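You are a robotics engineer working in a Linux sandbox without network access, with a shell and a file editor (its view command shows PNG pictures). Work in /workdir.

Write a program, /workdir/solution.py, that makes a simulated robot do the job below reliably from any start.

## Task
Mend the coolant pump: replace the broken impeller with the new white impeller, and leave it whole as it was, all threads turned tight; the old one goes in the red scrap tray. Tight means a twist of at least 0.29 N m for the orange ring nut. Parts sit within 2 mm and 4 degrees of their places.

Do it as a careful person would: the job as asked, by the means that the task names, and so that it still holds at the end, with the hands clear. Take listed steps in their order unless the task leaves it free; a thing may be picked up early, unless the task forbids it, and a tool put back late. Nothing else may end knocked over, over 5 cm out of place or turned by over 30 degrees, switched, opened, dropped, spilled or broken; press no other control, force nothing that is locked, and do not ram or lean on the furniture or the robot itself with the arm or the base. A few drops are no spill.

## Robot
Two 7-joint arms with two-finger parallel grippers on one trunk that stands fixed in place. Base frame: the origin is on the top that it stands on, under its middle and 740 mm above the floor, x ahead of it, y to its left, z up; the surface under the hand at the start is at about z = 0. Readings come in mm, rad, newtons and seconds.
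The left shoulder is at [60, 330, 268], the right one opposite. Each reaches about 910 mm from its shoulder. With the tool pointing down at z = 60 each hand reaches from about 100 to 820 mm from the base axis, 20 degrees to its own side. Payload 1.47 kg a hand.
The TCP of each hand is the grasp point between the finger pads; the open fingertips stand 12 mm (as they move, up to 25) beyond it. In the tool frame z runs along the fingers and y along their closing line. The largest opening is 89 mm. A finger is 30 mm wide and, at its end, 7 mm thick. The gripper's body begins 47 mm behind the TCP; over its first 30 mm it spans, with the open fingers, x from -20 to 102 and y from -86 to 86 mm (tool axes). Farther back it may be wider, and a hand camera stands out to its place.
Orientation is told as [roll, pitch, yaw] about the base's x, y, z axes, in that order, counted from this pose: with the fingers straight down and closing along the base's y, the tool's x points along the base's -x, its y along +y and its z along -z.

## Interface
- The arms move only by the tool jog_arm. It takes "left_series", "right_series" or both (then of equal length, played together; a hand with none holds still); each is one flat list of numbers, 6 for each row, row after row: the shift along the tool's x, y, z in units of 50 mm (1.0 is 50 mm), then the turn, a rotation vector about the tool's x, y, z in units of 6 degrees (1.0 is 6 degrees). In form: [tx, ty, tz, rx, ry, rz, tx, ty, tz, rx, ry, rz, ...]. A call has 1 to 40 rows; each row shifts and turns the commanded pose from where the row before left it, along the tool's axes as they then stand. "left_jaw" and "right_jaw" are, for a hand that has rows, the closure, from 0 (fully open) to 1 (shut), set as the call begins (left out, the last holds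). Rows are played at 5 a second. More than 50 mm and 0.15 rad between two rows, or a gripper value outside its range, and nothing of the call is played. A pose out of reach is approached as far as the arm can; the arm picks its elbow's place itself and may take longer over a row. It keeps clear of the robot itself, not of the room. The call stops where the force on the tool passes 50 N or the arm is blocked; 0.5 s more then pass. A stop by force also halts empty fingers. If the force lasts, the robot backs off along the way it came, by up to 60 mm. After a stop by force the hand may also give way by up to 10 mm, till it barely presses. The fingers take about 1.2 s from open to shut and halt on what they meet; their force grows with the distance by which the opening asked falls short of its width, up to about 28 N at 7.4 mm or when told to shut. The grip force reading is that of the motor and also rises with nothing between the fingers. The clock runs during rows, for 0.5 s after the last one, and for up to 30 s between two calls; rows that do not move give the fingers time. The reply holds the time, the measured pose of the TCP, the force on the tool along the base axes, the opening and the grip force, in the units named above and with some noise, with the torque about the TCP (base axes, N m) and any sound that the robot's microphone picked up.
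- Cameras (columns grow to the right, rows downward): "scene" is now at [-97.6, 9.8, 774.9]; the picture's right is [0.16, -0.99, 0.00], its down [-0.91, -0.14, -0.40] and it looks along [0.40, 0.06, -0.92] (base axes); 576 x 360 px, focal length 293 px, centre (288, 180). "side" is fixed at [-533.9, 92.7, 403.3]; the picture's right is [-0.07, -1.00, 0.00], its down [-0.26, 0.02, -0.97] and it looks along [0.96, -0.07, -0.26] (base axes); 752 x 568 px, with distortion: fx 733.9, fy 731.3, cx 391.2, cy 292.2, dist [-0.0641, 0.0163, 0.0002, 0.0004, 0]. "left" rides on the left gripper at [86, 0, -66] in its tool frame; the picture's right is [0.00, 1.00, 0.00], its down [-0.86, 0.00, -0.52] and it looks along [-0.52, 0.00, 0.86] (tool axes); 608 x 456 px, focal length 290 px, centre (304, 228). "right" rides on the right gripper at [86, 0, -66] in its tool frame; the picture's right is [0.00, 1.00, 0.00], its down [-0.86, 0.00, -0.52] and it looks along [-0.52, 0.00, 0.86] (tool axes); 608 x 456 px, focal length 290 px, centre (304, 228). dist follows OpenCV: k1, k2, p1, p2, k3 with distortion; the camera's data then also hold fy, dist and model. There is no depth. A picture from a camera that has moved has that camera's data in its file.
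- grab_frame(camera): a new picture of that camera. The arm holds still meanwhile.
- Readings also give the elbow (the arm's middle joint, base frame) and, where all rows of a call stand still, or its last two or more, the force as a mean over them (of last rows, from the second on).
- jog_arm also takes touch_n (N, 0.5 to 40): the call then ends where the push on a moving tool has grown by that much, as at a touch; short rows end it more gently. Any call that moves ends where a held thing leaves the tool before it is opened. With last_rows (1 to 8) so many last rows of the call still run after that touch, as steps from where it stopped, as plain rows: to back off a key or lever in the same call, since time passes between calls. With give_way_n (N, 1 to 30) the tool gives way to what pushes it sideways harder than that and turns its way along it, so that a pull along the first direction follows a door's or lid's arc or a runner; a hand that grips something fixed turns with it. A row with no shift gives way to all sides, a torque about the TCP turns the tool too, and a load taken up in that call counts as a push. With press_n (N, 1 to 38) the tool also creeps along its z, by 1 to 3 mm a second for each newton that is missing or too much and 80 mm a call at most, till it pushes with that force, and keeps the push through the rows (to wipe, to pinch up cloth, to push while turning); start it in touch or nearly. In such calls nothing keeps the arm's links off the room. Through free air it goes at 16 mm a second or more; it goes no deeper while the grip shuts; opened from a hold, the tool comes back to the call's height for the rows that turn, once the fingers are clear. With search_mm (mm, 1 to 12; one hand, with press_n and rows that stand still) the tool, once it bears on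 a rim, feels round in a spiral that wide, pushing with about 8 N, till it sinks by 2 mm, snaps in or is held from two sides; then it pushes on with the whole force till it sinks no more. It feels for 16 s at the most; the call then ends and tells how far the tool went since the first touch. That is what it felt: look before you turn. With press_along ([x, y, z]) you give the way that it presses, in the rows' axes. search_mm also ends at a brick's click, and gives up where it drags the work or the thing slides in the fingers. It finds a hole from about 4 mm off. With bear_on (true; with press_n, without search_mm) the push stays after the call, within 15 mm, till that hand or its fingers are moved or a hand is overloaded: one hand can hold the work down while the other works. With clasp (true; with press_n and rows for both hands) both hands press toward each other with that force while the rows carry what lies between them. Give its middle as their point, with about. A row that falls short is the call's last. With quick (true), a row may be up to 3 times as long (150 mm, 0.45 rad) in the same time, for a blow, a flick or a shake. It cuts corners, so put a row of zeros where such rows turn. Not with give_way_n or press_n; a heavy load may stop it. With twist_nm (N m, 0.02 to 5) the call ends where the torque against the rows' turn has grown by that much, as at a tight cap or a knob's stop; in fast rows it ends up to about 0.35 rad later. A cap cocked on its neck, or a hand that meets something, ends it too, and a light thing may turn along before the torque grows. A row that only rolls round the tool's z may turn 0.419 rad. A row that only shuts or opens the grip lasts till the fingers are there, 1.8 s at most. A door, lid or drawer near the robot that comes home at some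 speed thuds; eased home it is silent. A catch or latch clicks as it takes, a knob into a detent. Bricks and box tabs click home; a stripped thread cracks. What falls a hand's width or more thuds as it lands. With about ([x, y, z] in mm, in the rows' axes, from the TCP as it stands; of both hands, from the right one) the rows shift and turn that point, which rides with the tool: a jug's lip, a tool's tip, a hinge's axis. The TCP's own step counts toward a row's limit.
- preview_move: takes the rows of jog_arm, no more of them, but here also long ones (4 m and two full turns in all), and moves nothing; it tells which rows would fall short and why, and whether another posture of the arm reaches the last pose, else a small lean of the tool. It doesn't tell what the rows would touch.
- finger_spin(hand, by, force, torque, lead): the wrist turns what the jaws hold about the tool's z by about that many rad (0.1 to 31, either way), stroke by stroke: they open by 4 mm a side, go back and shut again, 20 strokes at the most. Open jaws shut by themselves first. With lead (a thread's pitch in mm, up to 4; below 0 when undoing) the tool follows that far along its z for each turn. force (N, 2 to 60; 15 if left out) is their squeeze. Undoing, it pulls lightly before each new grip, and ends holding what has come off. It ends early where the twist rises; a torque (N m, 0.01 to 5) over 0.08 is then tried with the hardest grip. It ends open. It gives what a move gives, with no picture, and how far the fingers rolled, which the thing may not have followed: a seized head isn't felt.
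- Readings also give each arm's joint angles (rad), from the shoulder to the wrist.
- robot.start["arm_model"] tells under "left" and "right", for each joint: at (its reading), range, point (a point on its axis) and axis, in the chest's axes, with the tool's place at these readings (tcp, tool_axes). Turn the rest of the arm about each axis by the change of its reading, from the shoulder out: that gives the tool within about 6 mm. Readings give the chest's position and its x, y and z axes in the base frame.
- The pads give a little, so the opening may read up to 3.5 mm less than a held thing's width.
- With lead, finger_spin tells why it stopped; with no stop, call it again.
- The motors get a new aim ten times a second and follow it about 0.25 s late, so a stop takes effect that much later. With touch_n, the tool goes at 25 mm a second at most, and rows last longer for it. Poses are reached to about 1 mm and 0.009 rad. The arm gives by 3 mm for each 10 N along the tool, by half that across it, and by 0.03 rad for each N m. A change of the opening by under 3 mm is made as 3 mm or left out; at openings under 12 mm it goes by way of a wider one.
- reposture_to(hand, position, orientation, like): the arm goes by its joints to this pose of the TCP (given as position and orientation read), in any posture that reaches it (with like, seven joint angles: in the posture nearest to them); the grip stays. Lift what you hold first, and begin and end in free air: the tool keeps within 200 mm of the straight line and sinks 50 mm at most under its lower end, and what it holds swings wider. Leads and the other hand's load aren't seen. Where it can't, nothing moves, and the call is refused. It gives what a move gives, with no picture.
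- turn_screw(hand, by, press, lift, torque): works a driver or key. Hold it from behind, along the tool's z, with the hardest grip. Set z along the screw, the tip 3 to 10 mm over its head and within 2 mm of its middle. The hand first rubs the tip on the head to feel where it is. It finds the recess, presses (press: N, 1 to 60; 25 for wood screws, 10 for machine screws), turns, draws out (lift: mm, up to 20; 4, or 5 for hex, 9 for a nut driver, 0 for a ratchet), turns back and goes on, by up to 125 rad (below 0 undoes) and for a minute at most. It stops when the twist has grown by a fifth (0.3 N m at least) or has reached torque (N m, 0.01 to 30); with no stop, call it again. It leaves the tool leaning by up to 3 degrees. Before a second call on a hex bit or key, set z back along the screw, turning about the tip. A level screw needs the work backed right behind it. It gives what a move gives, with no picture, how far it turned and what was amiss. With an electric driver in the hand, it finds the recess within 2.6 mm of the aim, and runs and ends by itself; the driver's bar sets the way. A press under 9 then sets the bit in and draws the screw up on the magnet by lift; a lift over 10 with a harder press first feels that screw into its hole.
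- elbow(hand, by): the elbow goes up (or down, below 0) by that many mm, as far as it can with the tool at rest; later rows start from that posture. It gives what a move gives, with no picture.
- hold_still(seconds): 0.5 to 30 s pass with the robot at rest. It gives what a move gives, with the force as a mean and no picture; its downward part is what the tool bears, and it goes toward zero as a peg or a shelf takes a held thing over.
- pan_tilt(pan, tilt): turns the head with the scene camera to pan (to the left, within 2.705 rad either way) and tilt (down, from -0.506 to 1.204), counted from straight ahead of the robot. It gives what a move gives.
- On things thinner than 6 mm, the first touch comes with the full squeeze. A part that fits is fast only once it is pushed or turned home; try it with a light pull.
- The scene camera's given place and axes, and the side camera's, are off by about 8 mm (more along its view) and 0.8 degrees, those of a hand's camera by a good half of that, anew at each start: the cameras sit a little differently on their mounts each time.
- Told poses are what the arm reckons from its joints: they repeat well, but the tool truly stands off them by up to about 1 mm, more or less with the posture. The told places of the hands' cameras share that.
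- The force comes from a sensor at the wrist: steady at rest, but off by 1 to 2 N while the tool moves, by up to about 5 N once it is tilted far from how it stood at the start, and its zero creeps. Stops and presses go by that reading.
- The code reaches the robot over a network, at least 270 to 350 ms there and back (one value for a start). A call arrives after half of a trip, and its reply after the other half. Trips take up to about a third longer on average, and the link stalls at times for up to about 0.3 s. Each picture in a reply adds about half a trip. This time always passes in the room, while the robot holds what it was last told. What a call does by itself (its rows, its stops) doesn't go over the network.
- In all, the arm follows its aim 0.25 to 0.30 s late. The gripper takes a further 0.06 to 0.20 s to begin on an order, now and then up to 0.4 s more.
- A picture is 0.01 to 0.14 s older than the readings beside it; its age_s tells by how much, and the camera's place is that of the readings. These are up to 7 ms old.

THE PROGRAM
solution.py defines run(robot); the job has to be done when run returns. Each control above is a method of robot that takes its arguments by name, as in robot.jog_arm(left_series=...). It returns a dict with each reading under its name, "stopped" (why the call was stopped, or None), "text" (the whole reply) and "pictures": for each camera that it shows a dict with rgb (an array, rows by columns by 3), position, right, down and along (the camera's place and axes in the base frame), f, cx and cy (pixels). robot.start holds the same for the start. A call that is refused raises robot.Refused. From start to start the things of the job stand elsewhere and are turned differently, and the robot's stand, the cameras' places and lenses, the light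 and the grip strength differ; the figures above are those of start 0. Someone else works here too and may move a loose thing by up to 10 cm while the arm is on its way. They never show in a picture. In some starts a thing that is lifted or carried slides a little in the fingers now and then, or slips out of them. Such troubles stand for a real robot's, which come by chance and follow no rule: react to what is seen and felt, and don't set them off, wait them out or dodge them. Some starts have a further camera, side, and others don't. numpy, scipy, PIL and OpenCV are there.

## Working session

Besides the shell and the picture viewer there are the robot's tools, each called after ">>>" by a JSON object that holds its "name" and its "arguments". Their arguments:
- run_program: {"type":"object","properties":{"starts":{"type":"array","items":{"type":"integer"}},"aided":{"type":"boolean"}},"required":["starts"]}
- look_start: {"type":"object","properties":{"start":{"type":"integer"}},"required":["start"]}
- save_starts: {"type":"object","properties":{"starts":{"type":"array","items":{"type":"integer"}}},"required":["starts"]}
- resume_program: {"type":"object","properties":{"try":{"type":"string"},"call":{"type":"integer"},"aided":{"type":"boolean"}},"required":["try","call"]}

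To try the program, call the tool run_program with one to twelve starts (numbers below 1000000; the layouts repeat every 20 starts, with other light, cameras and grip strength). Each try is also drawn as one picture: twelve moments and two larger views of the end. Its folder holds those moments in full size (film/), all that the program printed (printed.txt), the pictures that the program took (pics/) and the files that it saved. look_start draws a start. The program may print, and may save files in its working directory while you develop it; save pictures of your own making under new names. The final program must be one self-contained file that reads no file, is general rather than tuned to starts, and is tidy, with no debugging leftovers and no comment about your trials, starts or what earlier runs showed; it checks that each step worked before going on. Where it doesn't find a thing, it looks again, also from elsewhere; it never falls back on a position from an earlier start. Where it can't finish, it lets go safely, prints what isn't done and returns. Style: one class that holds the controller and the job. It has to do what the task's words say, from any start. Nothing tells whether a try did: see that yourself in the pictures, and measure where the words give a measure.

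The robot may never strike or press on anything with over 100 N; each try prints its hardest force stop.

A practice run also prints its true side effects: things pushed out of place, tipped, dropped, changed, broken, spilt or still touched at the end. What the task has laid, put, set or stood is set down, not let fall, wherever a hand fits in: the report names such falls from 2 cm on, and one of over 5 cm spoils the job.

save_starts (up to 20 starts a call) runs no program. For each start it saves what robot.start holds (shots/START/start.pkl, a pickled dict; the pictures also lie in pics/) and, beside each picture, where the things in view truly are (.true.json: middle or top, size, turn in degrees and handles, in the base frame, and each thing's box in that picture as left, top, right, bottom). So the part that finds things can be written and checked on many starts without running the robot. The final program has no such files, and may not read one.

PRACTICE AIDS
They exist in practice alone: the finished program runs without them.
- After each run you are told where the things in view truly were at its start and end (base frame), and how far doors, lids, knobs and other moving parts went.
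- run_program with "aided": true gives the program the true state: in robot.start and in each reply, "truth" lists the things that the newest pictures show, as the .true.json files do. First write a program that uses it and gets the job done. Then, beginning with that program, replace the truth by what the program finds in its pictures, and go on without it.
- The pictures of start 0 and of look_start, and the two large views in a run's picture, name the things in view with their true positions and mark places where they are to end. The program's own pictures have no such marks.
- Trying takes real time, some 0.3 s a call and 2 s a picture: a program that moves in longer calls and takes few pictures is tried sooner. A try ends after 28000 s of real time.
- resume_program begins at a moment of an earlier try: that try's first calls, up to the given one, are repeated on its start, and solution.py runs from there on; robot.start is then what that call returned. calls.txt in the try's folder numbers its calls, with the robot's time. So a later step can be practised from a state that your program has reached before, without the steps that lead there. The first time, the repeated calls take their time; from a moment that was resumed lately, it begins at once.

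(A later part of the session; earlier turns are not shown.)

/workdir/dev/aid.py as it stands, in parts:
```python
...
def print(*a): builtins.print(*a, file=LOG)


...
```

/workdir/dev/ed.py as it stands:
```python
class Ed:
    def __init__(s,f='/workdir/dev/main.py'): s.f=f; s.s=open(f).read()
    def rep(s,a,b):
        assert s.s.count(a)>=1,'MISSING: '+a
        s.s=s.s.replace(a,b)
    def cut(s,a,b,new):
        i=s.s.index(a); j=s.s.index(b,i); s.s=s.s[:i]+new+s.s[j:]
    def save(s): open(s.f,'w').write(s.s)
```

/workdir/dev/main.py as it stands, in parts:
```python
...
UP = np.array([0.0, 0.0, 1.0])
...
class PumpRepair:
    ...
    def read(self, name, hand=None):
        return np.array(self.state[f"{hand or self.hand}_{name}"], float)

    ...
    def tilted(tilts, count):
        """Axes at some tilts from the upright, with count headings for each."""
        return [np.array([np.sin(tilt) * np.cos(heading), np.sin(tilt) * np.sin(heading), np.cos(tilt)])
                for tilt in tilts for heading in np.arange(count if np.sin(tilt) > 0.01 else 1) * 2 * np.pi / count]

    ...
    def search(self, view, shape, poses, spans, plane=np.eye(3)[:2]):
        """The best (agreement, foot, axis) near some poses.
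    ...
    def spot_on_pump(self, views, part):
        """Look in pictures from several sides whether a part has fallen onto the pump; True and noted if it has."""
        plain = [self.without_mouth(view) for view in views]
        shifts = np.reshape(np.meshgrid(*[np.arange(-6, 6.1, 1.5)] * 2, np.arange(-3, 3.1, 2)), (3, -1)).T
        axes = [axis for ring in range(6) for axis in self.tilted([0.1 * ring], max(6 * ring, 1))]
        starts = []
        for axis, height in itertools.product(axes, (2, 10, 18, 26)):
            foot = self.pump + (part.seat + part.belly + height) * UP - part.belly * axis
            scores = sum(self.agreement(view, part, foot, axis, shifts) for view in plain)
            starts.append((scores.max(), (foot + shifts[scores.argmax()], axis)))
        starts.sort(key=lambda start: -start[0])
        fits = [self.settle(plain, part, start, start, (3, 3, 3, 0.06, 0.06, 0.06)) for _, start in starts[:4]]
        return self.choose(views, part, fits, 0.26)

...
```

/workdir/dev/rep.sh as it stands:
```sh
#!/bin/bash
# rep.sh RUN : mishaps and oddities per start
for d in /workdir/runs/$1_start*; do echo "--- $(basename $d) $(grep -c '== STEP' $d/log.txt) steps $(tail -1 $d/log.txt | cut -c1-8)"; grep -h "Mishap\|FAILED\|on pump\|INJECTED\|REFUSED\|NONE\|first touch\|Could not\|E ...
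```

```bash
cd /workdir; for k in 24 38; do echo "=== $k"; grep -v "hardest press\|stops so far: .$\|reposture" runs/022_start$k/log.txt | tail -38 | cut -c1-190; done
```

```text
=== 24
   #436 preview_move: right hand would fall short: row 1 (row 1: the arm would meet the robot's body; short by 93.0 mm and 0.0 rad; another posture of the arm reaches the last pose)
   #437 preview_move: right hand would fall short: row 1 (row 1: the arm would meet the robot's body; short by 93.0 mm and 0.0 rad; another posture of the arm reaches the last pose)
   #438 preview_move: right hand would fall short: row 1 (row 1: the arm would meet the robot's body; short by 93.0 mm and 0.0 rad; another posture of the arm reaches the last pose)
   #439 preview_move: right hand would fall short: row 1, 2 (row 1: the arm would meet the robot's body; short by 93.0 mm and 0.0 rad; another posture of the arm reaches the last pose)
   #440 preview_move: right hand would fall short: row 1, 2 (row 1: the arm would meet the robot's body; short by 93.0 mm and 0.0 rad; another posture of the arm reaches the last pose)
   #441 preview_move: right hand would fall short: row 1, 2, 3 (row 1: the arm would meet the robot's body; short by 93.0 mm and 0.0 rad; another posture of the arm reaches the last pose)
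   #442 preview_move: right hand would fall short: row 1, 2, 3 (row 1: the arm would meet the robot's body; short by 93.0 mm and 0.0 rad; another posture of the arm reaches the last pose)
   #443 preview_move: right hand would fall short: row 1, 2 (row 1: the arm would meet the robot's body; short by 93.0 mm and 0.0 rad; another posture of the arm reaches the last pose)
   #444 preview_move: right hand would fall short: row 1, 2 (row 1: the arm would meet the robot's body; short by 93.0 mm and 0.0 rad; another posture of the arm reaches the last pose)
#444 t=546 travel right NONE cpu 0.8
Mishap: there is no clear way for the ring nut to the bench.
   #445 preview_move: right hand would fall short: row 1 (row 1: the arm would meet the robot's body; short by 53.0 mm and 0.0 rad; no clear posture reaches the last pose from here; it does 
   #446 preview_move: right hand would fall short: row 1 (row 1: the arm would meet the robot's body; short by 32.0 mm and 0.0 rad; no clear posture reaches the last pose from here; it does 
   #447 preview_move: right hand would fall short: row 1 (row 1: the arm would meet the robot's body; short by 15.0 mm and 0.0 rad; no clear posture reaches the last pose from here; it does 
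#447 t=546 == STEP set the ring nut down
   #448 preview_move: right hand would fall short: row 1 (row 1: the arm would meet the robot's body; short by 93.0 mm and 0.0 rad; another posture of the arm reaches the last pose)
   #449 preview_move: right hand would fall short: row 1 (row 1: the arm would meet the robot's body; short by 93.0 mm and 0.0 rad; another posture of the arm reaches the last pose)
   #450 preview_move: right hand would fall short: row 1 (row 1: the arm would meet the robot's body; short by 163.0 mm and 0.0 rad; another posture of the arm reaches the last pose)
   #451 preview_move: right hand would fall short: row 1 (row 1: the arm would meet the robot's body; short by 93.0 mm and 0.0 rad; another posture of the arm reaches the last pose)
   #452 preview_move: right hand would fall short: row 1 (row 1: the arm would meet the robot's body; short by 93.0 mm and 0.0 rad; another posture of the arm reaches the last pose)
   #453 preview_move: right hand would fall short: row 1 (row 1: the arm would meet the robot's body; short by 93.0 mm and 0.0 rad; another posture of the arm reaches the last pose)
   #454 preview_move: right hand would fall short: row 1, 2, 3, 4, 5 (row 1: the arm would meet the robot's body; short by 163.0 mm and 0.0 rad; another posture of the arm reaches the last p
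   #455 preview_move: right hand would fall short: row 1, 2, 3, 4, 5, 6, 7, 8, 9, 10, 11, 12, 13, 14, 15, 16, 17, 18 (row 1: the arm would meet the robot's body; short by 163.0 mm and 0.0 ra
   #456 preview_move: right hand would fall short: row 1, 2 (row 1: the arm would meet the robot's body; short by 163.0 mm and 0.0 rad; another posture of the arm reaches the last pose)
   #457 preview_move: right hand would fall short: row 1 (row 1: the arm would meet the robot's body; short by 93.0 mm and 0.0 rad; another posture of the arm reaches the last pose)
   #458 preview_move: right hand would fall short: row 1 (row 1: the arm would meet the robot's body; short by 93.0 mm and 0.0 rad; another posture of the arm reaches the last pose)
   #459 preview_move: right hand would fall short: row 1 (row 1: the arm would meet the robot's body; short by 93.0 mm and 0.0 rad; another posture of the arm reaches the last pose)
   #460 preview_move: right hand would fall short: row 1 (row 1: the arm would meet the robot's body; short by 93.0 mm and 0.0 rad; another posture of the arm reaches the last pose)
   #461 preview_move: right hand would fall short: row 1, 2 (row 1: the arm would meet the robot's body; short by 163.0 mm and 0.0 rad; another posture of the arm reaches the last pose)
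   #462 preview_move: right hand would fall short: row 1 (row 1: the arm would meet the robot's body; short by 93.0 mm and 0.0 rad; another posture of the arm reaches the last pose)
   #463 preview_move: right hand would fall short: row 1 (row 1: the arm would meet the robot's body; short by 93.0 mm and 0.0 rad; another posture of the arm reaches the last pose)
#463 t=546 travel right NONE cpu 0.9
Mishap: there is no clear way for the ring nut to the bench.
   #464 preview_move: right hand would fall short: row 1 (row 1: the arm would meet the robot's body; short by 53.0 mm and 0.0 rad; no clear posture reaches the last pose from here; it does 
   #465 preview_move: right hand would fall short: row 1 (row 1: the arm would meet the robot's body; short by 32.0 mm and 0.0 rad; no clear posture reaches the last pose from here; it does 
   #466 preview_move: right hand would fall short: row 1 (row 1: the arm would meet the robot's body; short by 15.0 mm and 0.0 rad; no clear posture reaches the last pose from here; it does 
Could not set the ring nut down. Not done: the ring nut is not set in the pump; the ring nut is not tightened.
cpu 114.593618291
=== 38
#220 t=450 == STEP find the ring nut
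#222 t=453 travel right [171. -50. 195.] [-51.   0.] cpu 0.1
#230 t=463 on pump True ring nut [0.43, 0.44, 0.4, 0.42] mid [165. -45. 135.] tilt 27/46 err [ 1.6 -5.5 -6.6] cpu 10.7
#230 t=463 == STEP bring the ring nut to the pump
#235 t=486 travel right [164. -43. 141.] [-59. -17.] cpu 0.1
#236 t=486 spot ring nut [0.35, 0.59] mid [164. -40. 137.] tilt 32/46 err [ 1.5 -0.5 -4.6]
#239 t=491 spot FAILED ring nut [0.17, 0.43] mid [164. -40. 137.] tilt 32/46 err [ 1.5 -0.5 -4.6]
Mishap: the ring nut is not where it was.
#241 t=494 == STEP find the ring nut
#243 t=497 travel right [171. -50. 195.] [-56.   0.] cpu 0.1
#251 t=506 on pump True ring nut [0.39, 0.39, 0.4, 0.42] mid [167. -44. 134.] tilt 30/46 err [ 3.5 -5.  -7.5] cpu 8.9
#251 t=506 == STEP bring the ring nut to the pump
#251 t=506 best hand left 
#257 t=528 travel left [171. -50. 215.] [106.   0.] cpu 0.2
Mishap: the hand camera could not be calibrated.
#269 t=543 == STEP bring the ring nut to the pump
#272 t=550 best hand right 
#276 t=560 travel right [166. -41. 140.] [-69. -26.] cpu 0.1
#277 t=560 spot FAILED ring nut [0.31, 0.47] mid [167. -44. 134.] tilt 30/46 err [ 3.5 -5.  -7.5]
Mishap: the ring nut is not where it was.
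#279 t=563 == STEP find the ring nut
#281 t=566 travel right [171. -50. 195.] [-69.   0.] cpu 0.1
#289 t=576 on pump True ring nut [0.39, 0.41, 0.41, 0.41] mid [166. -44. 135.] tilt 29/46 err [ 3.4 -5.4 -7.4] cpu 8.4
#289 t=576 == STEP bring the ring nut to the pump
#289 t=576 best hand left 
#295 t=597 travel left [171. -50. 215.] [136.   0.] cpu 0.2
Mishap: the hand camera could not be calibrated.
#307 t=612 == STEP bring the ring nut to the pump
#307 t=612 best hand right 
#313 t=626 travel right [165. -42. 141.] [-61. -26.] cpu 0.1
#314 t=626 spot FAILED ring nut [0.28, 0.5] mid [166. -44. 135.] tilt 29/46 err [ 3.4 -5.4 -7.4]
Mishap: the ring nut is not where it was.
#316 t=629 == STEP find the ring nut
#318 t=632 travel right [171. -50. 195.] [-61.   0.] cpu 0.1
#326 t=641 on pump True ring nut [0.43, 0.43, 0.41, 0.4] mid [165. -44. 132.] tilt 28/46 err [ 1.6 -4.6 -9.5] cpu 8.7
#326 t=641 == STEP bring the ring nut to the pump
Could not bring the ring nut to the pump. Not done: the ring nut is not set in the pump; the ring nut is not tightened.
cpu 111.194573484
```

```bash
cd /workdir; for k in 42 45; do echo "=== $k"; grep "INJECTED\|Mishap\|scan\|STEP\|best\|preview" runs/022_start$k/log.txt | tail -26 | cut -c1-170; done; echo === 35; grep "INJECTED\|Mishap\|scan\|STEP\|best\|preview" runs/022_start35/log.txt | sed -n 5,30p | cut -c1-170; N=30 W=110 bash dev/rep.sh 022 | sed -n '/start43/,/start44/p'
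```

```text
=== 42
#168 t=310 scan new impeller [0.35, 0.77] mid [142.  12.  17.] tilt 121/121 err [ 0.2 -1.6 -0.7]
#168 t=310 == STEP bring the new impeller to the pump
#168 t=310 best hand None 
#168 t=310 best hand None ROUGH
Mishap: there is no clear way to the new impeller.
#168 t=310 == STEP bring the new impeller to the pump
#171 t=322 best hand None 
#171 t=322 best hand None ROUGH
Mishap: there is no clear way to the new impeller.
#171 t=322 == STEP bring the new impeller to the pump
#171 t=322 best hand None 
#171 t=322 best hand None ROUGH
Mishap: there is no clear way to the new impeller.
#171 t=322 == STEP bring the new impeller to the pump
#172 t=334 best hand None 
#172 t=334 best hand None ROUGH
Mishap: there is no clear way to the new impeller.
#172 t=334 == STEP bring the new impeller to the pump
#172 t=334 best hand None 
#172 t=334 best hand None ROUGH
Mishap: there is no clear way to the new impeller.
#172 t=334 == STEP bring the new impeller to the pump
#172 t=334 best hand None 
#172 t=334 best hand None ROUGH
Mishap: there is no clear way to the new impeller.
#172 t=334 == STEP bring the new impeller to the pump
=== 45
#158 t=288 scan new impeller [0.31, 0.42] mid [ 101. -244.   17.] tilt 121/121 err [-0.5 -0.2 -0.9]
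#158 t=288 == STEP bring the new impeller to the pump
#158 t=288 best hand None 
#158 t=288 best hand None ROUGH
Mishap: there is no clear way to the new impeller.
#158 t=288 == STEP bring the new impeller to the pump
#161 t=303 best hand None 
#161 t=303 best hand None ROUGH
Mishap: there is no clear way to the new impeller.
#161 t=303 == STEP bring the new impeller to the pump
#161 t=303 best hand None 
#161 t=303 best hand None ROUGH
Mishap: there is no clear way to the new impeller.
#161 t=303 == STEP bring the new impeller to the pump
#162 t=312 best hand None 
#162 t=312 best hand None ROUGH
Mishap: there is no clear way to the new impeller.
#162 t=312 == STEP bring the new impeller to the pump
#162 t=312 best hand None 
#162 t=312 best hand None ROUGH
Mishap: there is no clear way to the new impeller.
#162 t=312 == STEP bring the new impeller to the pump
#162 t=312 best hand None 
#162 t=312 best hand None ROUGH
Mishap: there is no clear way to the new impeller.
#162 t=312 == STEP bring the new impeller to the pump
=== 35
#23 t=42 == STEP bring the ring nut to the bench
#70 t=131 == STEP bring the inlet cover to the bench
#92 t=166 == STEP bring the broken impeller to the tray
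#104 t=187 INJECTED DROP mix broken impeller [173.7 173.  223.6  -0.    0.1]
Mishap: (let go on purpose).
#107 t=191 == STEP find the broken impeller
#110 t=194 scan broken impeller [] none; true ([212.0, 177.0, 29.0], 57)
#113 t=203 scan broken impeller [0.32, 0.4] none; true ([212.0, 177.0, 29.0], 57)
#116 t=209 scan broken impeller [0.56, 0.6] mid [211. 177.  21.] tilt 121/57 err [-0.7 -0.1 -7.7]
#119 t=215 scan broken impeller [0.41, 0.44] mid [207. 177.  24.] tilt 75/57 err [-4.9 -0.4 -4.7]
#119 t=215 == STEP bring the broken impeller to the tray
#119 t=215 best hand None 
#119 t=215 best hand right ROUGH
Mishap: the broken impeller is not where it was.
#127 t=238 == STEP find the broken impeller
#130 t=243 scan broken impeller [0.43, 0.55] mid [198. 172.  21.] tilt 121/57 err [-13.6  -5.1  -7.8]
#133 t=248 scan broken impeller [0.35, 0.51] mid [207. 177.  24.] tilt 75/57 err [-4.8 -0.4 -5. ]
#133 t=248 == STEP bring the broken impeller to the tray
#136 t=257 best hand None 
#136 t=257 best hand right ROUGH
Mishap: the broken impeller is not where it was.
#144 t=274 == STEP find the broken impeller
#147 t=279 scan broken impeller [0.28, 0.37] none; true ([212.0, 177.0, 29.0], 57)
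#150 t=286 scan broken impeller [0.36, 0.49] mid [198. 172.  21.] tilt 121/57 err [-14.3  -4.9  -7.7]
#153 t=292 scan broken impeller [0.44, 0.44] mid [198. 182.  21.] tilt 121/57 err [-13.8   4.5  -7.7]
#153 t=292 == STEP bring the broken impeller to the tray
--- 022_start43 18 steps cpu 491.
#104 t=195 INJECTED DROP mix broken impeller [178.4  -0.5 219.6  -0.3   0.6]
Mishap: (let go on purpose).
#117 t=213 on pump True broken impeller [0.35, 0.29, 0.29, 0.3] mid [173.  -2. 127.] tilt 20/19 err [-0.2 -0.6
Mishap: the fingers missed the broken impeller.
Mishap: the broken impeller has moved.
#191 t=361 INJECTED DROP mix new impeller [171.3   3.4 195.    1.   -0.5]
Mishap: (let go on purpose).
#206 t=378 on pump False new impeller [0.2, 0.2, 0.18, 0.18] ([166.0, -6.0, 132.0], 56) cpu 4.6
#249 t=522 travel left NONE cpu 0.1
#327 t=807 travel right NONE cpu 0.3
#338 t=848 travel right NONE cpu 0.1
#339 t=849 travel right NONE cpu 0.1
#340 t=851 travel right NONE cpu 0.1
#341 t=852 travel right NONE cpu 0.1
#342 t=854 travel right NONE cpu 0.1
#343 t=855 travel right NONE cpu 0.0
#402 t=1067 travel left NONE cpu 0.0
#431 t=1187 travel left NONE cpu 0.0
Mishap: the new impeller was not found.
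#441 t=1203 on pump True new impeller [0.27, 0.27, 0.26, 0.26] mid [169.  -3. 131.] tilt 28/56 err [ 2.5  3.5 
--- 022_start44 18 steps cpu 119.
```

```bash
cd /workdir; for f in runs/0{14,15,16,18,19,20,21,22}_start*/log.txt; do grep -H -B4 "slipped out" $f | cut -c1-175 | sed 's/runs\///; s/\/log.txt//' | grep -v "^--"; done | grep "closed\|travel\|left the tool\|slipped\|load" | cut -c1-150 | head -90
```

```text
014_start13-#143 t=248 closed inlet cover 22.4 [ 0.09 -0.   40.02] F [-0.5  0.1  0.2]
014_start13-   #147 jog_arm: stopped in row 7 (left hand): the held thing left the tool; the commanded pose is now the measured one
014_start13:Mishap: the inlet cover slipped out of the fingers.
014_start13-#884 t=1408 closed ring nut 58.0 [-0.28  0.   25.8 ] F [-0.5  0.1 -0.1]
014_start13-   #886 jog_arm: stopped in row 3 (left hand): the held thing left the tool; the commanded pose is now the measured one
014_start13:Mishap: the ring nut slipped out of the fingers.
014_start6-   #61 jog_arm: heard: thud / stopped in row 10 (left hand): the held thing left the tool; the commanded pose is now the measured one
014_start6:Mishap: the ring nut slipped out of the fingers.
015_start6-#128 t=231 closed new impeller 12.8 [17.32 -0.   62.93] F [-0.3  0.1 -0.1]
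015_start6-   #130 jog_arm: stopped in row 3 (left hand): the held thing left the tool; the commanded pose is now the measured one
015_start6:Mishap: the new impeller slipped out of the fingers.
015_start9-#116 t=218 closed new impeller 12.9 [-0.46 -0.   63.41] F [0.2 0.1 0.6]
015_start9-   #120 jog_arm: stopped in row 4 (right hand): the held thing left the tool; the commanded pose is now the measured one
015_start9:Mishap: the new impeller slipped out of the fingers.
016_start0-#133 t=238 closed new impeller 12.9 [18.22  0.   63.41] F [-0.4  0.1  0.2]
016_start0-#137 t=244 travel left [ 95. -96. 106.] [137.  -5.] cpu 0.1
016_start0:Mishap: the new impeller slipped out of the fingers.
016_start0-#176 t=308 closed inlet cover 22.8 [ 0.43  0.   39.16] F [0.1 0.1 0.1]
016_start0-#180 t=314 travel left [224.   3. 185.] [107.   5.] cpu 0.1
016_start0:Mishap: the inlet cover slipped out of the fingers.
016_start1-#100 t=182 closed broken impeller 12.9 [-0.15 -0.   64.64] F [ 0.2 -0.2  0.7]
016_start1-#104 t=191 travel left [173. -15. 220.] [256.   0.] cpu 0.1
016_start1:Mishap: the broken impeller slipped out of the fingers.
016_start10-#122 t=227 closed new impeller 13.0 [-0.48 -0.   63.13] F [-0.1 -0.3  0.1]
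016_start10-#126 t=234 travel left [273. -36. 183.] [-21.   2.] cpu 0.1
016_start10:Mishap: the new impeller slipped out of the fingers.
016_start13-#122 t=215 closed new impeller 12.7 [-0.22 -0.   63.6 ] F [0.  0.9 0.2]
016_start13-#126 t=222 travel left [220.  58. 192.] [-172.   -1.] cpu 0.1
016_start13:Mishap: the new impeller slipped out of the fingers.
016_start13-#187 t=335 closed ring nut 58.0 [-0.04  0.   26.19] F [-0.5 -0.1  0.8]
016_start13-#191 t=342 travel left [180. -42. 196.] [-174.    5.] cpu 0.1
016_start13:Mishap: the ring nut slipped out of the fingers.
016_start13-#233 t=429 closed ring nut 57.7 [-8.14  0.    8.97] F [-0.5  0.2  0.7]
016_start13-   #237 jog_arm: stopped in row 11 (left hand): the held thing left the tool; the commanded pose is now the measured one
016_start13:Mishap: the ring nut slipped out of the fingers.
016_start13-#274 t=502 closed ring nut 56.7 [-8.42  0.   11.44] F [-0.4  0.2  0.3]
016_start13-   #278 jog_arm: heard: thud / stopped in row 7 (left hand): the held thing left the tool; the commanded pose is now the measured one
016_start13:Mishap: the ring nut slipped out of the fingers.
016_start13-#315 t=586 closed ring nut 57.2 [ 6.99 -0.   15.03] F [-0.4  0.5 -0.2]
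016_start13-   #319 jog_arm: heard: thud / stopped in row 13 (left hand): the held thing left the tool; the commanded pose is now the measured one
016_start13:Mishap: the ring nut slipped out of the fingers.
016_start15-#85 t=162 closed inlet cover 22.1 [-0.32  0.   39.29] F [ 0.7 -0.9  0.5]
016_start15-#89 t=169 travel right [ 299. -147.  199.] [-14.  -3.] cpu 0.2
016_start15:Mishap: the inlet cover slipped out of the fingers.
016_start15-#106 t=199 closed broken impeller 12.7 [-0.11  0.   63.21] F [-0.2 -0.3  0.4]
016_start15-   #108 jog_arm: stopped in row 4 (right hand): the held thing left the tool; the commanded pose is now the measured one
016_start15:Mishap: the broken impeller slipped out of the fingers.
016_start15-#122 t=224 closed broken impeller 12.7 [-0.13 -0.   63.35] F [0.3 0.2 0.9]
016_start15-   #126 jog_arm: heard: thud / stopped in row 23 (right hand): the held thing left the tool; the commanded pose is now the measured one
016_start15:Mishap: the broken impeller slipped out of the fingers.
016_start16-#60 t=116 travel left [265.  45. 219.] [-90.   5.] cpu 0.1
016_start16:Mishap: the ring nut slipped out of the fingers.
016_start16-#161 t=298 closed inlet cover 22.1 [-0.1   0.   39.05] F [0.  0.1 0.9]
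016_start16-#165 t=306 travel left [254.  38. 191.] [90.  0.] cpu 0.1
016_start16:Mishap: the inlet cover slipped out of the fingers.
016_start19-#60 t=120 travel right [276.  56. 220.] [-66.   1.] cpu 0.1
016_start19:Mishap: the ring nut slipped out of the fingers.
016_start19-#77 t=151 closed inlet cover 22.2 [ 0.09  0.   38.45] F [-1.4  1.   0.2]
016_start19-#81 t=157 travel right [224. -22. 214.] [-126.   -4.] cpu 0.2
016_start19:Mishap: the inlet cover slipped out of the fingers.
016_start2-#118 t=212 closed broken impeller 12.9 [-0.6   0.   63.41] F [0.  0.5 0.4]
016_start2-#122 t=220 travel left [236.  47. 210.] [-204.    0.] cpu 0.1
016_start2:Mishap: the broken impeller slipped out of the fingers.
016_start2-#180 t=323 closed inlet cover 22.4 [ 0.12 -0.   39.37] F [-0.5  1.1  0.5]
016_start2-#184 t=331 travel left [233. -89.  94.] [36. -2.] cpu 0.1
016_start2:Mishap: the inlet cover slipped out of the fingers.
016_start3-#60 t=118 travel right [239.  54. 218.] [-49.   2.] cpu 0.1
016_start3:Mishap: the ring nut slipped out of the fingers.
016_start4-#100 t=179 closed broken impeller 12.9 [ 0.13  0.   63.37] F [ 0.   0.  -0.2]
016_start4-#104 t=186 travel left [216.  41. 207.] [147.  -1.] cpu 0.2
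016_start4:Mishap: the broken impeller slipped out of the fingers.
016_start4-#171 t=308 closed new impeller 12.9 [-17.87   0.    62.82] F [ 0.2 -0.1  0. ]
016_start4-#176 t=321 travel left [119. 113.  97.] [-334.    7.] cpu 0.1
016_start4:Mishap: the new impeller slipped out of the fingers.
016_start5-#78 t=139 closed inlet cover 22.3 [ 0.47 -0.   39.32] F [0.1 0.2 0.2]
016_start5-#82 t=146 travel left [281.  26. 200.] [-101.   -2.] cpu 0.1
016_start5:Mishap: the inlet cover slipped out of the fingers.
016_start5-#165 t=287 closed ring nut 57.1 [-0.19  0.   25.79] F [-0.1  0.1  0.3]
016_start5-#169 t=296 travel left [266. -54.  67.] [-11.   2.] cpu 0.1
016_start5:Mishap: the ring nut slipped out of the fingers.
016_start8-#122 t=222 closed new impeller 12.9 [18.24  0.   63.46] F [-0.4  0.5  0. ]
016_start8-#126 t=230 travel right [189. -38. 192.] [-199.    9.] cpu 0.1
016_start8:Mishap: the new impeller slipped out of the fingers.
018_start13-   #60 jog_arm: stopped in row 14 (left hand): the held thing left the tool; the commanded pose is now the measured one
018_start13:Mishap: the ring nut slipped out of the fingers.
019_start19-#138 t=245 closed new impeller 12.9 [18.04 -0.   62.89] F [-0.2 -0.3  0.1]
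019_start19-   #140 jog_arm: stopped in row 3 (left hand): the held thing left the tool; the commanded pose is now the measured one
019_start19:Mishap: the new impeller slipped out of the fingers.
019_start2-#253 t=463 closed new impeller 12.9 [ 0.53  0.   63.75] F [0.  1.4 0.4]
019_start2-   #255 jog_arm: stopped in row 3 (left hand): the held thing left the tool; the commanded pose is now the measured one
```

```bash
cd /workdir; cat > /tmp/v22.py <<'E'
import glob,re,pickle,numpy as np
n=0
for f in sorted(glob.glob('/workdir/runs/*/log.txt')):
    L=open(f).read().split('\n'); n+=1
    for i,l in enumerate(L):
        if 'left the tool' in l:
            k=int(re.search(r'#(\d+)',l).group(1)); row=re.search(r'row (\d+)',l).group(1)
            prev=[x for x in L[:i] if ' closed ' in x or 'roll ' in x][-1]; kp=int(re.search(r'#(\d+)',prev).group(1))
            nxt=[x for x in L[i:i+60] if (' scan ' in x and 'none' not in x) or 'on pump True' in x]
            print(f.split('/')[-2],'calls after close',k-kp,'row',row,'thud' if 'thud' in l else '    ',L[i+1][12:26],'|',re.sub(r'.*mid','',nxt[0])[:40] if nxt else '', 'ONPUMP' if nxt and 'on pump' in nxt[0] else '')
print(n)
E
python /tmp/v22.py
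```

```text
013_start15 calls after close 4 row 9 thud RR the new imp |  
013_start19 calls after close 2 row 4      RR the broken  |  
014_start13 calls after close 4 row 7      inlet cover sl |  [226. -98.  20.] tilt 0/0 err [-0.7 -0. 
014_start13 calls after close 2 row 3      ring nut slipp |  [ 157. -139.    9.] tilt 0/0 err [-1.   
014_start6 calls after close 5 row 10 thud ring nut slipp |  [301. -23.   9.] tilt 0/0 err [-3.   1. 
014_start9 calls after close 47 row 1      arm was held u |  Traceback (most recent call last):
  File "/tmp/v22.py", line 7, in <module>
    k=int(re.search(r'#(\d+)',l).group(1)); row=re.search(r'row (\d+)',l).group(1)
          ^^^^^^^^^^^^^^^^^^^^^^^^^^^^
AttributeError: 'NoneType' object has no attribute 'group'
```

```bash
cd /workdir; sed -i "s/if 'left the tool' in l:/if 'left the tool' in l and 'jog_arm' in l:/" /tmp/v22.py; python /tmp/v22.py
```

```text
013_start15 calls after close 4 row 9 thud RR the new imp |  
013_start19 calls after close 2 row 4      RR the broken  |  
014_start13 calls after close 4 row 7      inlet cover sl |  [226. -98.  20.] tilt 0/0 err [-0.7 -0. 
014_start13 calls after close 2 row 3      ring nut slipp |  [ 157. -139.    9.] tilt 0/0 err [-1.   
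014_start6 calls after close 5 row 10 thud ring nut slipp |  [301. -23.   9.] tilt 0/0 err [-3.   1. 
014_start9 calls after close 47 row 1      arm was held u |  
015_start6 calls after close 2 row 3      new impeller s |  [  71. -110.   20.] tilt 75/75 err [-0. 
015_start9 calls after close 4 row 4      new impeller s |  [ 229. -104.   27.] tilt 0/0 err [ 0.2  
016_start13 calls after close 4 row 11      ring nut slipp |  [154. -84.  29.] tilt 90/90 err [ 0.5 - 
016_start13 calls after close 4 row 7 thud ring nut slipp |  [ 108. -138.    9.] tilt 180/180 err [- 
016_start13 calls after close 4 row 13 thud ring nut slipp |  [ 251. -114.    9.] tilt 180/180 err [  
016_start15 calls after close 2 row 4      broken impelle |  [170. -49. 111.] tilt 0/0 err [-0.3  0. ONPUMP
016_start15 calls after close 4 row 23 thud broken impelle |  [135.  65.  20.] tilt 75/75 err [-0.    
018_start13 calls after close 5 row 14      ring nut slipp |  [ 170. -144.    9.] tilt 0/0 err [-1.   
019_start19 calls after close 2 row 3      new impeller s |  [  36. -102.   26.] tilt 0/0 err [ 0.8  
019_start2 calls after close 2 row 3      new impeller s |  [275. -80.  27.] tilt 0/0 err [ 2.2  0. 
019_start5 calls after close 4 row 5      broken impelle |  [ 250. -288.   26.] tilt 0/0 err [ 1.1  
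020_start23 calls after close 4 row 5      new impeller s |  [ 194. -155.   26.] tilt 0/0 err [ 0.8  
020_start23 calls after close 39 row 6      new impeller s |  [295. -88.  27.] tilt 0/0 err [ 1.   0. 
021_start20 calls after close 1 row 7      broken impelle |  [227.  57. 111.] tilt 0/0 err [ 0.9 -0. ONPUMP
021_start22 calls after close 2 row 3      new impeller s |  [89. 88. 26.] tilt 0/0 err [-0.1  1.  - 
021_start22 calls after close 4 row 8 thud new impeller s |  [137.  10.  27.] tilt 0/0 err [-0.2  1. 
021_start30 calls after close 4 row 5      inlet cover sl |  [191. -63.  21.] tilt 0/0 err [ 0.6  4. 
022_start40 calls after close 4 row 20      ring nut slipp |  [ 181. -158.    8.] tilt 180/180 err [- 
106
```

```bash
cd /workdir; cat dev/t_pump.py; grep -l "on pump" runs/0{16,18,19,20,21,22}*/log.txt | wc -l; grep -h "on pump" runs/0{18,19,20,21,22}*/log.txt | cut -c1-150 | awk '{$1="";$2="";print}' | head -60
```

```text
# replay the three-view look at the pump: t_pump.py RUNPREFIX...
import sys,time; sys.path.insert(0,'/workdir/dev')
from sh import *
L=[]
for run in sorted(r.split('/')[-1] for a in sys.argv[1:] for r in glob.glob(f'/workdir/runs/{a}*')):
    S=[s for s in shots(run) if s['by'][-2:]==['look_for','look_round']]
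    for i in range(0,len(S)-2,3):
        JV=[job_for(s) for s in S[i:i+3]]; j=JV[0][0]; V=[v for _,v in JV]; p=[p for p in j.parts if p.foot is None][0]
        t=[s['truth'].get(TRUE[p.name]) for s in S[i:i+3]]; t=([x for x in t if x]+[None])[0]
        sc=[]; o=j.settle; j.settle=lambda *a,**k:(sc.append(o(*a,**k)),sc[-1])[1]; t0=time.time()
        ok=j.spot_on_pump(V,p); b=max(sc,key=lambda x:x[0]); f,a=(p.foot,p.axis) if ok else b[1:]
        on=bool(t) and t['centre'][2]>80; err=f+a*p.height/2-t['centre'] if on else None
        bad=ok!=on or (on and np.abs(err).max()>3)
        print('BAD' if bad else '   ',run,S[i]['n'],p.name[:6],ok,[round(float(x[0]),2) for x in sc],[int(j.right_colour(v,p,f,a)) for v in V],'tilt',round(np.degrees(np.arccos(min(1,a[2])))),t and t['tilt'],err,round(time.time()-t0))
        if bad or (on and t['tilt']>4): L+=[label(overlay(j,v,p,f,a,260,margin=1.5),f"{run} {S[i]['n']}") for v in V]
if L: sheet(L[:24],6)
51
  on pump False inlet cover [0.13, 0.16, 0.21, 0.19] ([283.0, 108.0, 18.0], 114) cpu 6.6
  on pump False inlet cover [0.15, 0.16, 0.14, 0.17] ([355.0, 14.0, 21.0], 0) cpu 5.6
  on pump False ring nut [0.24, 0.24, 0.25, 0.26] ([337.0, -37.0, 9.0], 0) cpu 5.8
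  on pump False inlet cover [0.15, 0.15, 0.14, 0.16] ([127.0, 86.0, 28.0], 54) cpu 8.6
  on pump False inlet cover [0.15, 0.17, 0.15, 0.12] ([127.0, 86.0, 28.0], 54) cpu 8.3
  on pump False broken impeller [0.23, 0.22, 0.16, 0.2] ([121.0, 204.0, 20.0], 75) cpu 4.3
  on pump False new impeller [0.27, 0.26, 0.26, 0.24] ([264.0, 326.0, 20.0], 75) cpu 2.9
  on pump True ring nut [0.7, 0.7, 0.7, 0.7] mid [226. 56. 126.] tilt 0/0 err [-0.3 -0.8 0.1] cpu 9.2
  on pump True broken impeller [0.67, 0.67, 0.67, 0.67] mid [227. 57. 111.] tilt 0/0 err [-0.4 -0.3 -0.3] cpu 3.7
  on pump False new impeller [0.23, 0.22, 0.23, 0.2] ([281.0, -69.0, 18.0], 121) cpu 3.0
  on pump True inlet cover [0.47, 0.47, 0.47, 0.47] mid [226. 56. 135.] tilt 0/0 err [-0.1 0.1 -0.5] cpu 6.5
  on pump True ring nut [0.7, 0.7, 0.7, 0.7] mid [170. -49. 126.] tilt 0/0 err [-0.3 1.1 -0.4] cpu 7.9
  on pump False broken impeller [0.21, 0.24, 0.25, 0.22] ([71.0, -57.0, 20.0], 75) cpu 3.0
  on pump False inlet cover [0.13, 0.19, 0.2, 0.16] ([93.0, 150.0, 18.0], 114) cpu 6.2
  on pump False new impeller [0.22, 0.15, 0.17, 0.23] ([-31.0, 60.0, 20.0], 75) cpu 3.7
  on pump False inlet cover [0.2, 0.19, 0.18, 0.19] ([276.0, -7.0, 21.0], 0) cpu 8.8
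  on pump True broken impeller [0.3, 0.3, 0.3, 0.3] mid [225. 58. 127.] tilt 12/11 err [ 0.4 -0.1 -0.3] cpu 3.6
  on pump True new impeller [0.29, 0.29, 0.29, 0.29] mid [227. 58. 127.] tilt 10/10 err [ 0.1 -0.7 -0. ] cpu 2.9
  on pump True inlet cover [0.36, 0.36, 0.36, 0.36] mid [169. 0. 135.] tilt 0/0 err [-0.5 0. -0.4] cpu 6.6
  on pump True broken impeller [0.27, 0.27, 0.27, 0.27] mid [169. -3. 128.] tilt 18/17 err [-0.6 0.1 0.6] cpu 2.6
  on pump False ring nut [0.27, 0.29, 0.29, 0.29] ([246.0, 51.0, 9.0], 180) cpu 6.0
  on pump True broken impeller [0.58, 0.58, 0.58, 0.58] mid [156. -15. 111.] tilt 1/0 err [-0. -0.7 -0. ] cpu 2.6
  on pump False new impeller [0.27, 0.27, 0.24, 0.23] ([79.0, 65.0, 18.0], 121) cpu 2.6
  on pump True ring nut [0.71, 0.71, 0.71, 0.71] mid [156. -14. 126.] tilt 1/0 err [ 0. -0.5 0.2] cpu 8.6
  on pump True ring nut [0.69, 0.69, 0.69, 0.69] mid [ 170. -150. 126.] tilt 0/0 err [-0.5 -0. 0. ] cpu 8.1
  on pump False inlet cover [0.17, 0.2, 0.19, 0.16] ([136.0, -64.0, 21.0], 0) cpu 8.5
  on pump False broken impeller [0.2, 0.2, 0.16, 0.19] ([274.0, -298.0, 20.0], 75) cpu 3.4
  on pump False ring nut [0.29, 0.3, 0.32, 0.27] ([93.0, -108.0, 9.0], 180) cpu 7.9
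  on pump True broken impeller [0.31, 0.31, 0.31, 0.31] mid [173. -1. 127.] tilt 16/15 err [ 0.5 -0. -0.5] cpu 3.8
  on pump True broken impeller [0.34, 0.33, 0.34, 0.33] mid [173. -1. 127.] tilt 15/15 err [ 0.5 -0.1 -0.2] cpu 2.5
  on pump False ring nut [0.3, 0.31, 0.34, 0.3] ([208.0, -326.0, 9.0], 0) cpu 7.5
  on pump False new impeller [0.25, 0.25, 0.24, 0.24] ([375.0, -117.0, 18.0], 121) cpu 4.6
  on pump False inlet cover [0.16, 0.16, 0.16, 0.16] ([265.0, -238.0, 21.0], 0) cpu 10.0
  on pump False new impeller [0.27, 0.28, 0.28, 0.26] ([304.0, 239.0, 20.0], 75) cpu 4.8
  on pump False ring nut [0.29, 0.28, 0.27, 0.26] ([261.0, -35.0, 9.0], 0) cpu 9.7
  on pump False broken impeller [0.2, 0.27, 0.24, 0.21] ([206.0, 55.0, 20.0], 75) cpu 5.1
  on pump False ring nut [0.31, 0.29, 0.34, 0.28] ([273.0, -500.0, 9.0], 180) cpu 9.2
  on pump False ring nut [0.3, 0.3, 0.29, 0.29] ([273.0, -500.0, 9.0], 180) cpu 9.8
  on pump False broken impeller [0.25, 0.24, 0.24, 0.26] ([193.0, 102.0, 27.0], 0) cpu 3.5
  on pump True broken impeller [0.46, 0.46, 0.46, 0.46] mid [170. 0. 111.] tilt 0/0 err [ 0.4 0.4 -0.1] cpu 4.8
  on pump False inlet cover [0.17, 0.17, 0.14, 0.13] ([241.0, 27.0, 21.0], 0) cpu 8.2
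  on pump False ring nut [0.2, 0.2, 0.21, 0.21] ([424.0, 51.0, 9.0], 180) cpu 7.8
  on pump True new impeller [0.26, 0.26, 0.26, 0.26] mid [225. 59. 127.] tilt 9/9 err [-0.4 -0.3 0.1] cpu 4.0
  on pump True ring nut [0.69, 0.69, 0.69, 0.69] mid [226. 57. 126.] tilt 0/0 err [-0.2 0.1 -0.1] cpu 8.2
  on pump False ring nut [0.28, 0.25, 0.23, 0.25] ([270.0, -9.0, 9.0], 180) cpu 9.9
  on pump False ring nut [0.25, 0.25, 0.25, 0.26] ([282.0, -38.0, 9.0], 180) cpu 6.8
  on pump True broken impeller [0.58, 0.59, 0.58, 0.59] mid [170. -49. 110.] tilt 0/0 err [-0.2 0.7 -0.6] cpu 5.1
  on pump False ring nut [0.24, 0.28, 0.28, 0.27] ([316.0, -31.0, 9.0], 180) cpu 8.3
  on pump False inlet cover [0.17, 0.15, 0.18, 0.14] ([177.0, -121.0, 21.0], 180) cpu 7.0
  on pump False ring nut [0.3, 0.31, 0.34, 0.32] ([240.0, -189.0, 9.0], 180) cpu 7.4
  on pump True broken impeller [0.58, 0.58, 0.58, 0.58] mid [227. 57. 111.] tilt 0/0 err [ 0.9 -0.2 -0.1] cpu 3.5
  on pump True new impeller [0.25, 0.25, 0.25, 0.27] mid [226. 56. 111.] tilt 5/75 err [-154. 143. 90.9] cpu 3.9
  on pump False new impeller [0.24, 0.23, 0.23, 0.22] ([380.0, -87.0, 20.0], 75) cpu 3.6
  on pump False inlet cover [0.21, 0.21, 0.19, 0.17] ([199.0, -135.0, 18.0], 114) cpu 7.6
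  on pump False new impeller [0.24, 0.23, 0.22, 0.2] ([-23.0, 207.0, 18.0], 121) cpu 3.7
  on pump False new impeller [0.24, 0.27, 0.26, 0.25] ([137.0, 8.0, 27.0], 0) cpu 3.4
  on pump False inlet cover [0.15, 0.16, 0.15, 0.17] ([387.0, 70.0, 21.0], 0) cpu 8.5
  on pump False inlet cover [0.18, 0.16, 0.16, 0.16] ([65.0, 80.0, 18.0], 114) cpu 9.5
  on pump False ring nut [0.3, 0.33, 0.32, 0.28] ([-1625.0, -856.0, -731.0], 180) cpu 8.0
  on pump False ring nut [0.31, 0.27, 0.3, 0.24] ([-1625.0, -856.0, -731.0], 180) cpu 8.3
```

```bash
cd /workdir; python - <<'E'
import sys; sys.path.insert(0,'dev')
from ed import Ed
e=Ed('dev/main.py')
e.rep('''        shifts = np.reshape(np.meshgrid(*[np.arange(-6, 6.1, 1.5)] * 2, np.arange(-3, 3.1, 2)), (3, -1)).T
        axes = [axis for ring in range(6) for axis in self.tilted([0.1 * ring], max(6 * ring, 1))]
        starts = []
        for axis, height in itertools.product(axes, (2, 10, 18, 26)):
            foot = self.pump + (part.seat + part.belly + height) * UP - part.belly * axis
''','''        axes = [axis for ring in range(10) for axis in self.tilted([0.11 * ring], np.clip(6 * ring, 1, 36))]
        starts = []
        for axis, height in itertools.product(axes, (2, 10, 18, 26, 34)):
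            ticks = np.arange(-6, 6.1, 1.5) * (1 if axis[2] > 0.85 else 1.8)
            shifts = np.reshape(np.meshgrid(ticks, ticks, np.arange(-3, 3.1, 2)), (3, -1)).T
            foot = self.pump + (part.seat + part.belly + height) * UP - part.belly * axis
''')
e.save()
E
(python dev/t_pump.py 022_start38 022_start43 > /tmp/p1.txt; cp /tmp/b.png /tmp/b1.png) ; cat /tmp/p1.txt
```

```text
    022_start38 93 inlet  False [0.11, 0.12, 0.15, 0.11] [0, 0, 0] tilt 26 0 None 22
    022_start38 208 ring n True [0.78, 0.78, 0.78, 0.78] [1, 1, 1] tilt 46 46 [ 1.11 -0.35 -0.67] 20
    022_start38 226 ring n True [0.78, 0.78, 0.78, 0.78] [1, 1, 1] tilt 46 46 [ 1.15 -0.32 -0.82] 18
    022_start38 247 ring n True [0.75, 0.75, 0.75, 0.75] [1, 1, 1] tilt 46 46 [ 1.04 -0.36 -0.82] 25
    022_start38 285 ring n True [0.76, 0.76, 0.76, 0.76] [1, 1, 1] tilt 46 46 [ 1.07 -0.47 -0.84] 28
    022_start38 322 ring n True [0.77, 0.77, 0.77, 0.77] [1, 1, 1] tilt 46 46 [ 1.16 -0.45 -0.75] 23
    022_start43 113 broken True [0.35, 0.29, 0.3, 0.28] [1, 1, 1] tilt 20 19 [-0.17 -0.55  0.06] 13
    022_start43 202 new im True [0.44, 0.38, 0.44, 0.44] [1, 1, 1] tilt 56 56 [-0.27 -0.26 -0.37] 12
    022_start43 437 new im True [0.49, 0.49, 0.49, 0.49] [1, 1, 1] tilt 56 56 [-0.21 -0.28 -0.37] 9
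```

View /tmp/b1.png

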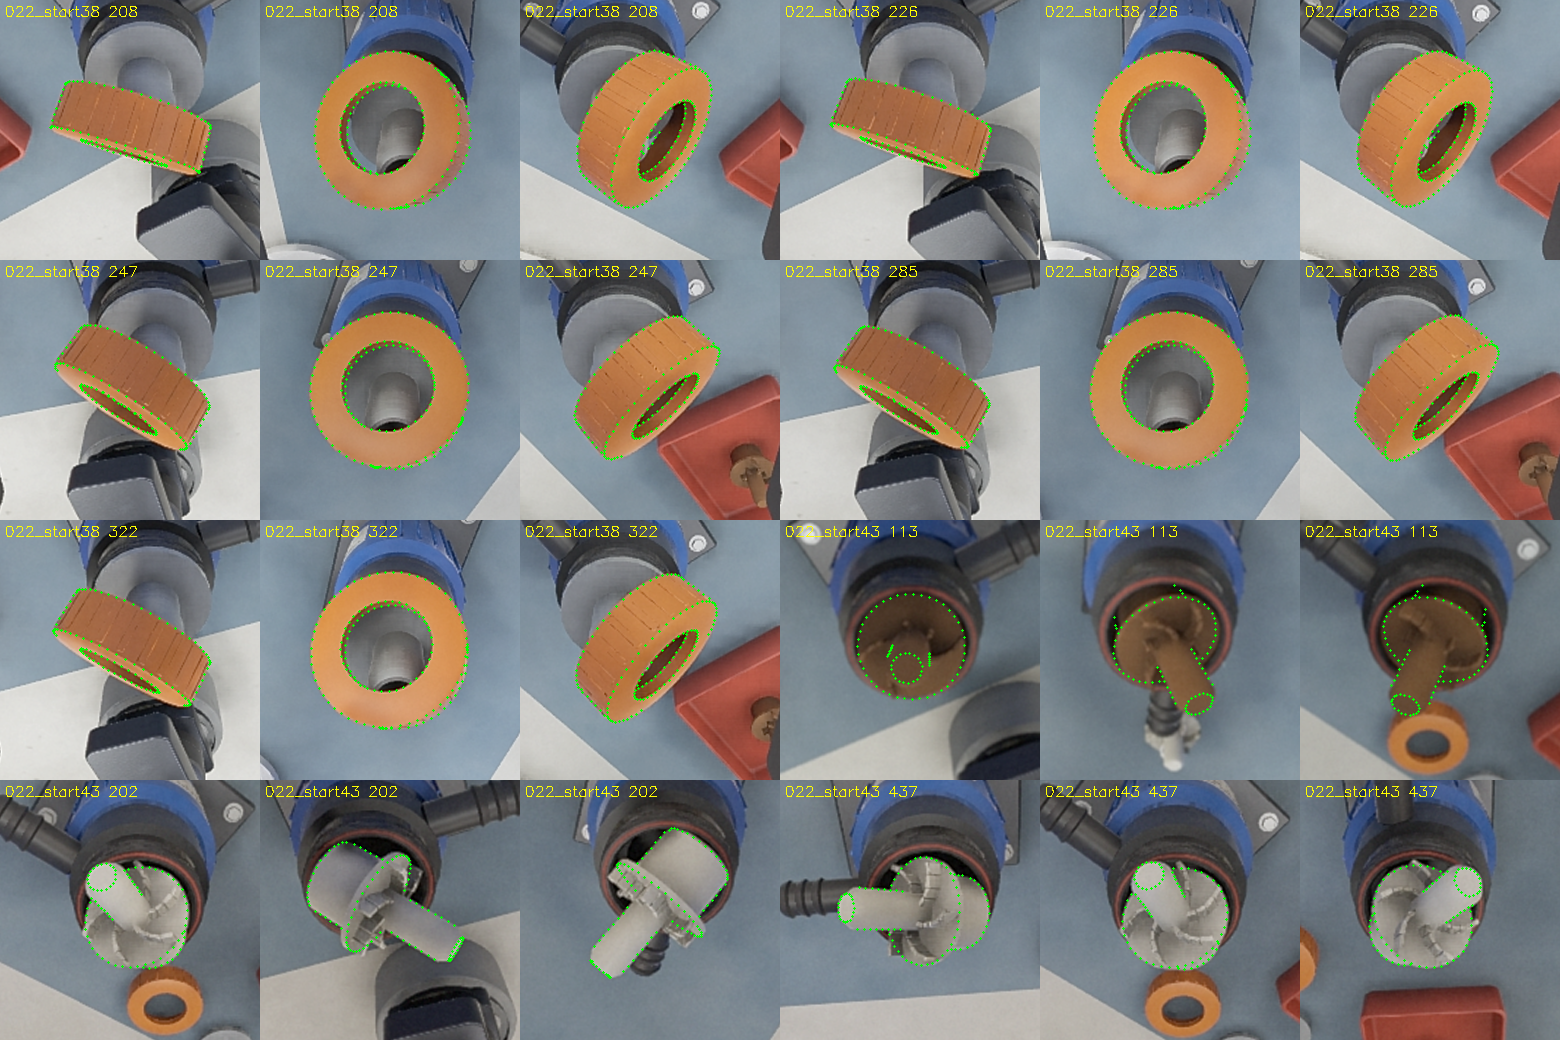

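```bash
cd /workdir; (OMP_NUM_THREADS=1 python dev/t_pump.py 018 019 020_start2 > /tmp/p2.txt 2>&1 &  OMP_NUM_THREADS=1 python dev/t_pump.py 020_start3 021 > /tmp/p3.txt 2>&1; wait); cat /tmp/p2.txt /tmp/p3.txt | grep -c .; cat /tmp/p2.txt /tmp/p3.txt | grep "BAD\|True\|Error"| cut -c1-150
```

```text
Still running in the background as job /tmp/bash_jobs.1000/94ed1aabc338 (pid 9566).
```

```bash
cat /tmp/bash_jobs.1000/94ed1aabc338/stdout; cat /tmp/p2.txt /tmp/p3.txt | grep -v "BAD\|True" | grep "\[1, 1\|1, 1\]\|\[1, 0, 1" | cut -c1-120
```

```text
85
    018_start13 115 broken True [0.66, 0.66, 0.66, 0.53] [1, 1, 1] tilt 0 0 [-0.02  0.22 -0.58] 12
    018_start15 72 ring n True [0.69, 0.69, 0.69, 0.69] [1, 1, 1] tilt 0 0 [-0.32  1.25 -0.26] 22
    018_start19 154 new im True [0.34, 0.34, 0.34, 0.34] [1, 1, 1] tilt 15 15 [0.38 0.2  0.06] 15
    018_start3 94 inlet  True [0.36, 0.36, 0.36, 0.31] [1, 1, 1] tilt 0 0 [-0.46  0.14 -0.45] 26
    018_start4 116 broken True [0.63, 0.62, 0.63, 0.63] [1, 1, 1] tilt 0 0 [ 0.28 -0.63 -0.47] 14
    018_start5 72 ring n True [0.7, 0.7, 0.7, 0.7] [1, 1, 1] tilt 0 0 [-0.58  0.07 -0.07] 25
    019_start10 395 ring n True [0.7, 0.7, 0.7, 0.7] [1, 1, 1] tilt 0 0 [-0.29 -0.82  0.09] 17
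    019_start13 116 broken True [0.67, 0.67, 0.67, 0.67] [1, 1, 1] tilt 0 0 [-0.44 -0.32 -0.32] 9
BAD 019_start13 163 new im True [0.23, 0.23, 0.21, 0.27] [1, 1, 1] tilt 39 121 None 9
    019_start13 284 inlet  True [0.47, 0.47, 0.47, 0.47] [1, 1, 1] tilt 0 0 [-0.1   0.1  -0.46] 19
    019_start15 72 ring n True [0.7, 0.7, 0.7, 0.7] [1, 1, 1] tilt 0 0 [-0.33  1.1  -0.36] 18
    019_start2 135 broken True [0.3, 0.3, 0.3, 0.3] [1, 1, 1] tilt 12 11 [ 0.35 -0.06 -0.32] 14
    019_start2 185 new im True [0.29, 0.29, 0.29, 0.29] [1, 1, 1] tilt 10 10 [ 0.07 -0.69 -0.02] 14
    019_start3 94 inlet  True [0.36, 0.36, 0.36, 0.36] [1, 1, 1] tilt 0 0 [-0.53  0.03 -0.42] 19
    019_start3 144 broken True [0.27, 0.27, 0.27, 0.27] [1, 1, 1] tilt 18 17 [-0.61  0.15  0.56] 9
    019_start4 119 broken True [0.58, 0.58, 0.58, 0.58] [1, 1, 1] tilt 1 0 [-0.01 -0.71 -0.01] 14
    019_start4 319 ring n True [0.71, 0.71, 0.71, 0.71] [1, 1, 1] tilt 1 0 [ 0.02 -0.48  0.19] 20
    019_start5 72 ring n True [0.69, 0.69, 0.69, 0.69] [1, 1, 1] tilt 0 0 [-0.5  -0.04  0.  ] 17
    019_start8 125 broken True [0.31, 0.31, 0.31, 0.31] [1, 1, 1] tilt 17 15 [ 0.19  0.1  -0.46] 9
    019_start8 148 broken True [0.34, 0.34, 0.33, 0.33] [1, 1, 1] tilt 15 15 [ 0.52 -0.05 -0.17] 9
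    020_start29 106 broken True [0.46, 0.46, 0.46, 0.46] [1, 1, 1] tilt 0 0 [ 0.44  0.42 -0.12] 13
    020_start31 137 new im True [0.26, 0.26, 0.26, 0.26] [1, 1, 1] tilt 9 9 [-0.44 -0.3   0.08] 13
    020_start31 231 ring n True [0.69, 0.69, 0.69, 0.69] [1, 1, 1] tilt 0 0 [-0.17  0.06 -0.14] 19
    020_start37 113 broken True [0.58, 0.59, 0.58, 0.59] [1, 1, 1] tilt 0 0 [-0.22  0.72 -0.56] 12
    021_start20 119 broken True [0.58, 0.58, 0.58, 0.58] [1, 1, 1] tilt 0 0 [ 0.95 -0.2  -0.13] 12
    021_start33 137 new im True [0.36, 0.36, 0.34, 0.36] [1, 1, 1] tilt 22 22 [0.45 0.79 0.11] 12
    021_start33 155 new im True [0.36, 0.36, 0.33, 0.42] [1, 1, 1] tilt 25 22 [-0.87  0.2   0.61] 11
    021_start33 168 new im True [0.36, 0.36, 0.36, 0.38] [1, 1, 1] tilt 26 22 [-1.16  0.09  0.71] 9
    021_start33 186 new im True [0.35, 0.35, 0.42, 0.35] [1, 1, 1] tilt 25 22 [-0.95  0.16  0.49] 10
    021_start33 199 new im True [0.35, 0.35, 0.39, 0.36] [1, 1, 1] tilt 27 22 [-2.01 -0.2   0.92] 9
    021_start33 271 ring n True [0.75, 0.75, 0.75, 0.75] [1, 1, 1] tilt 36 36 [-0.27  1.15 -0.6 ] 17
    019_start0 209 inlet  False [0.14, 0.18, 0.16, 0.18] [1, 1, 1] tilt 20 0 None 26
    020_start29 176 inlet  False [0.19, 0.16, 0.14, 0.17] [1, 1, 0] tilt 44 0 None 27
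    021_start20 180 new im False [0.19, 0.24, 0.18, 0.24] [1, 1, 0] tilt 18 75 None 13
    021_start22 295 inlet  False [0.16, 0.17, 0.17, 0.15] [1, 1, 1] tilt 24 0 None 18
```

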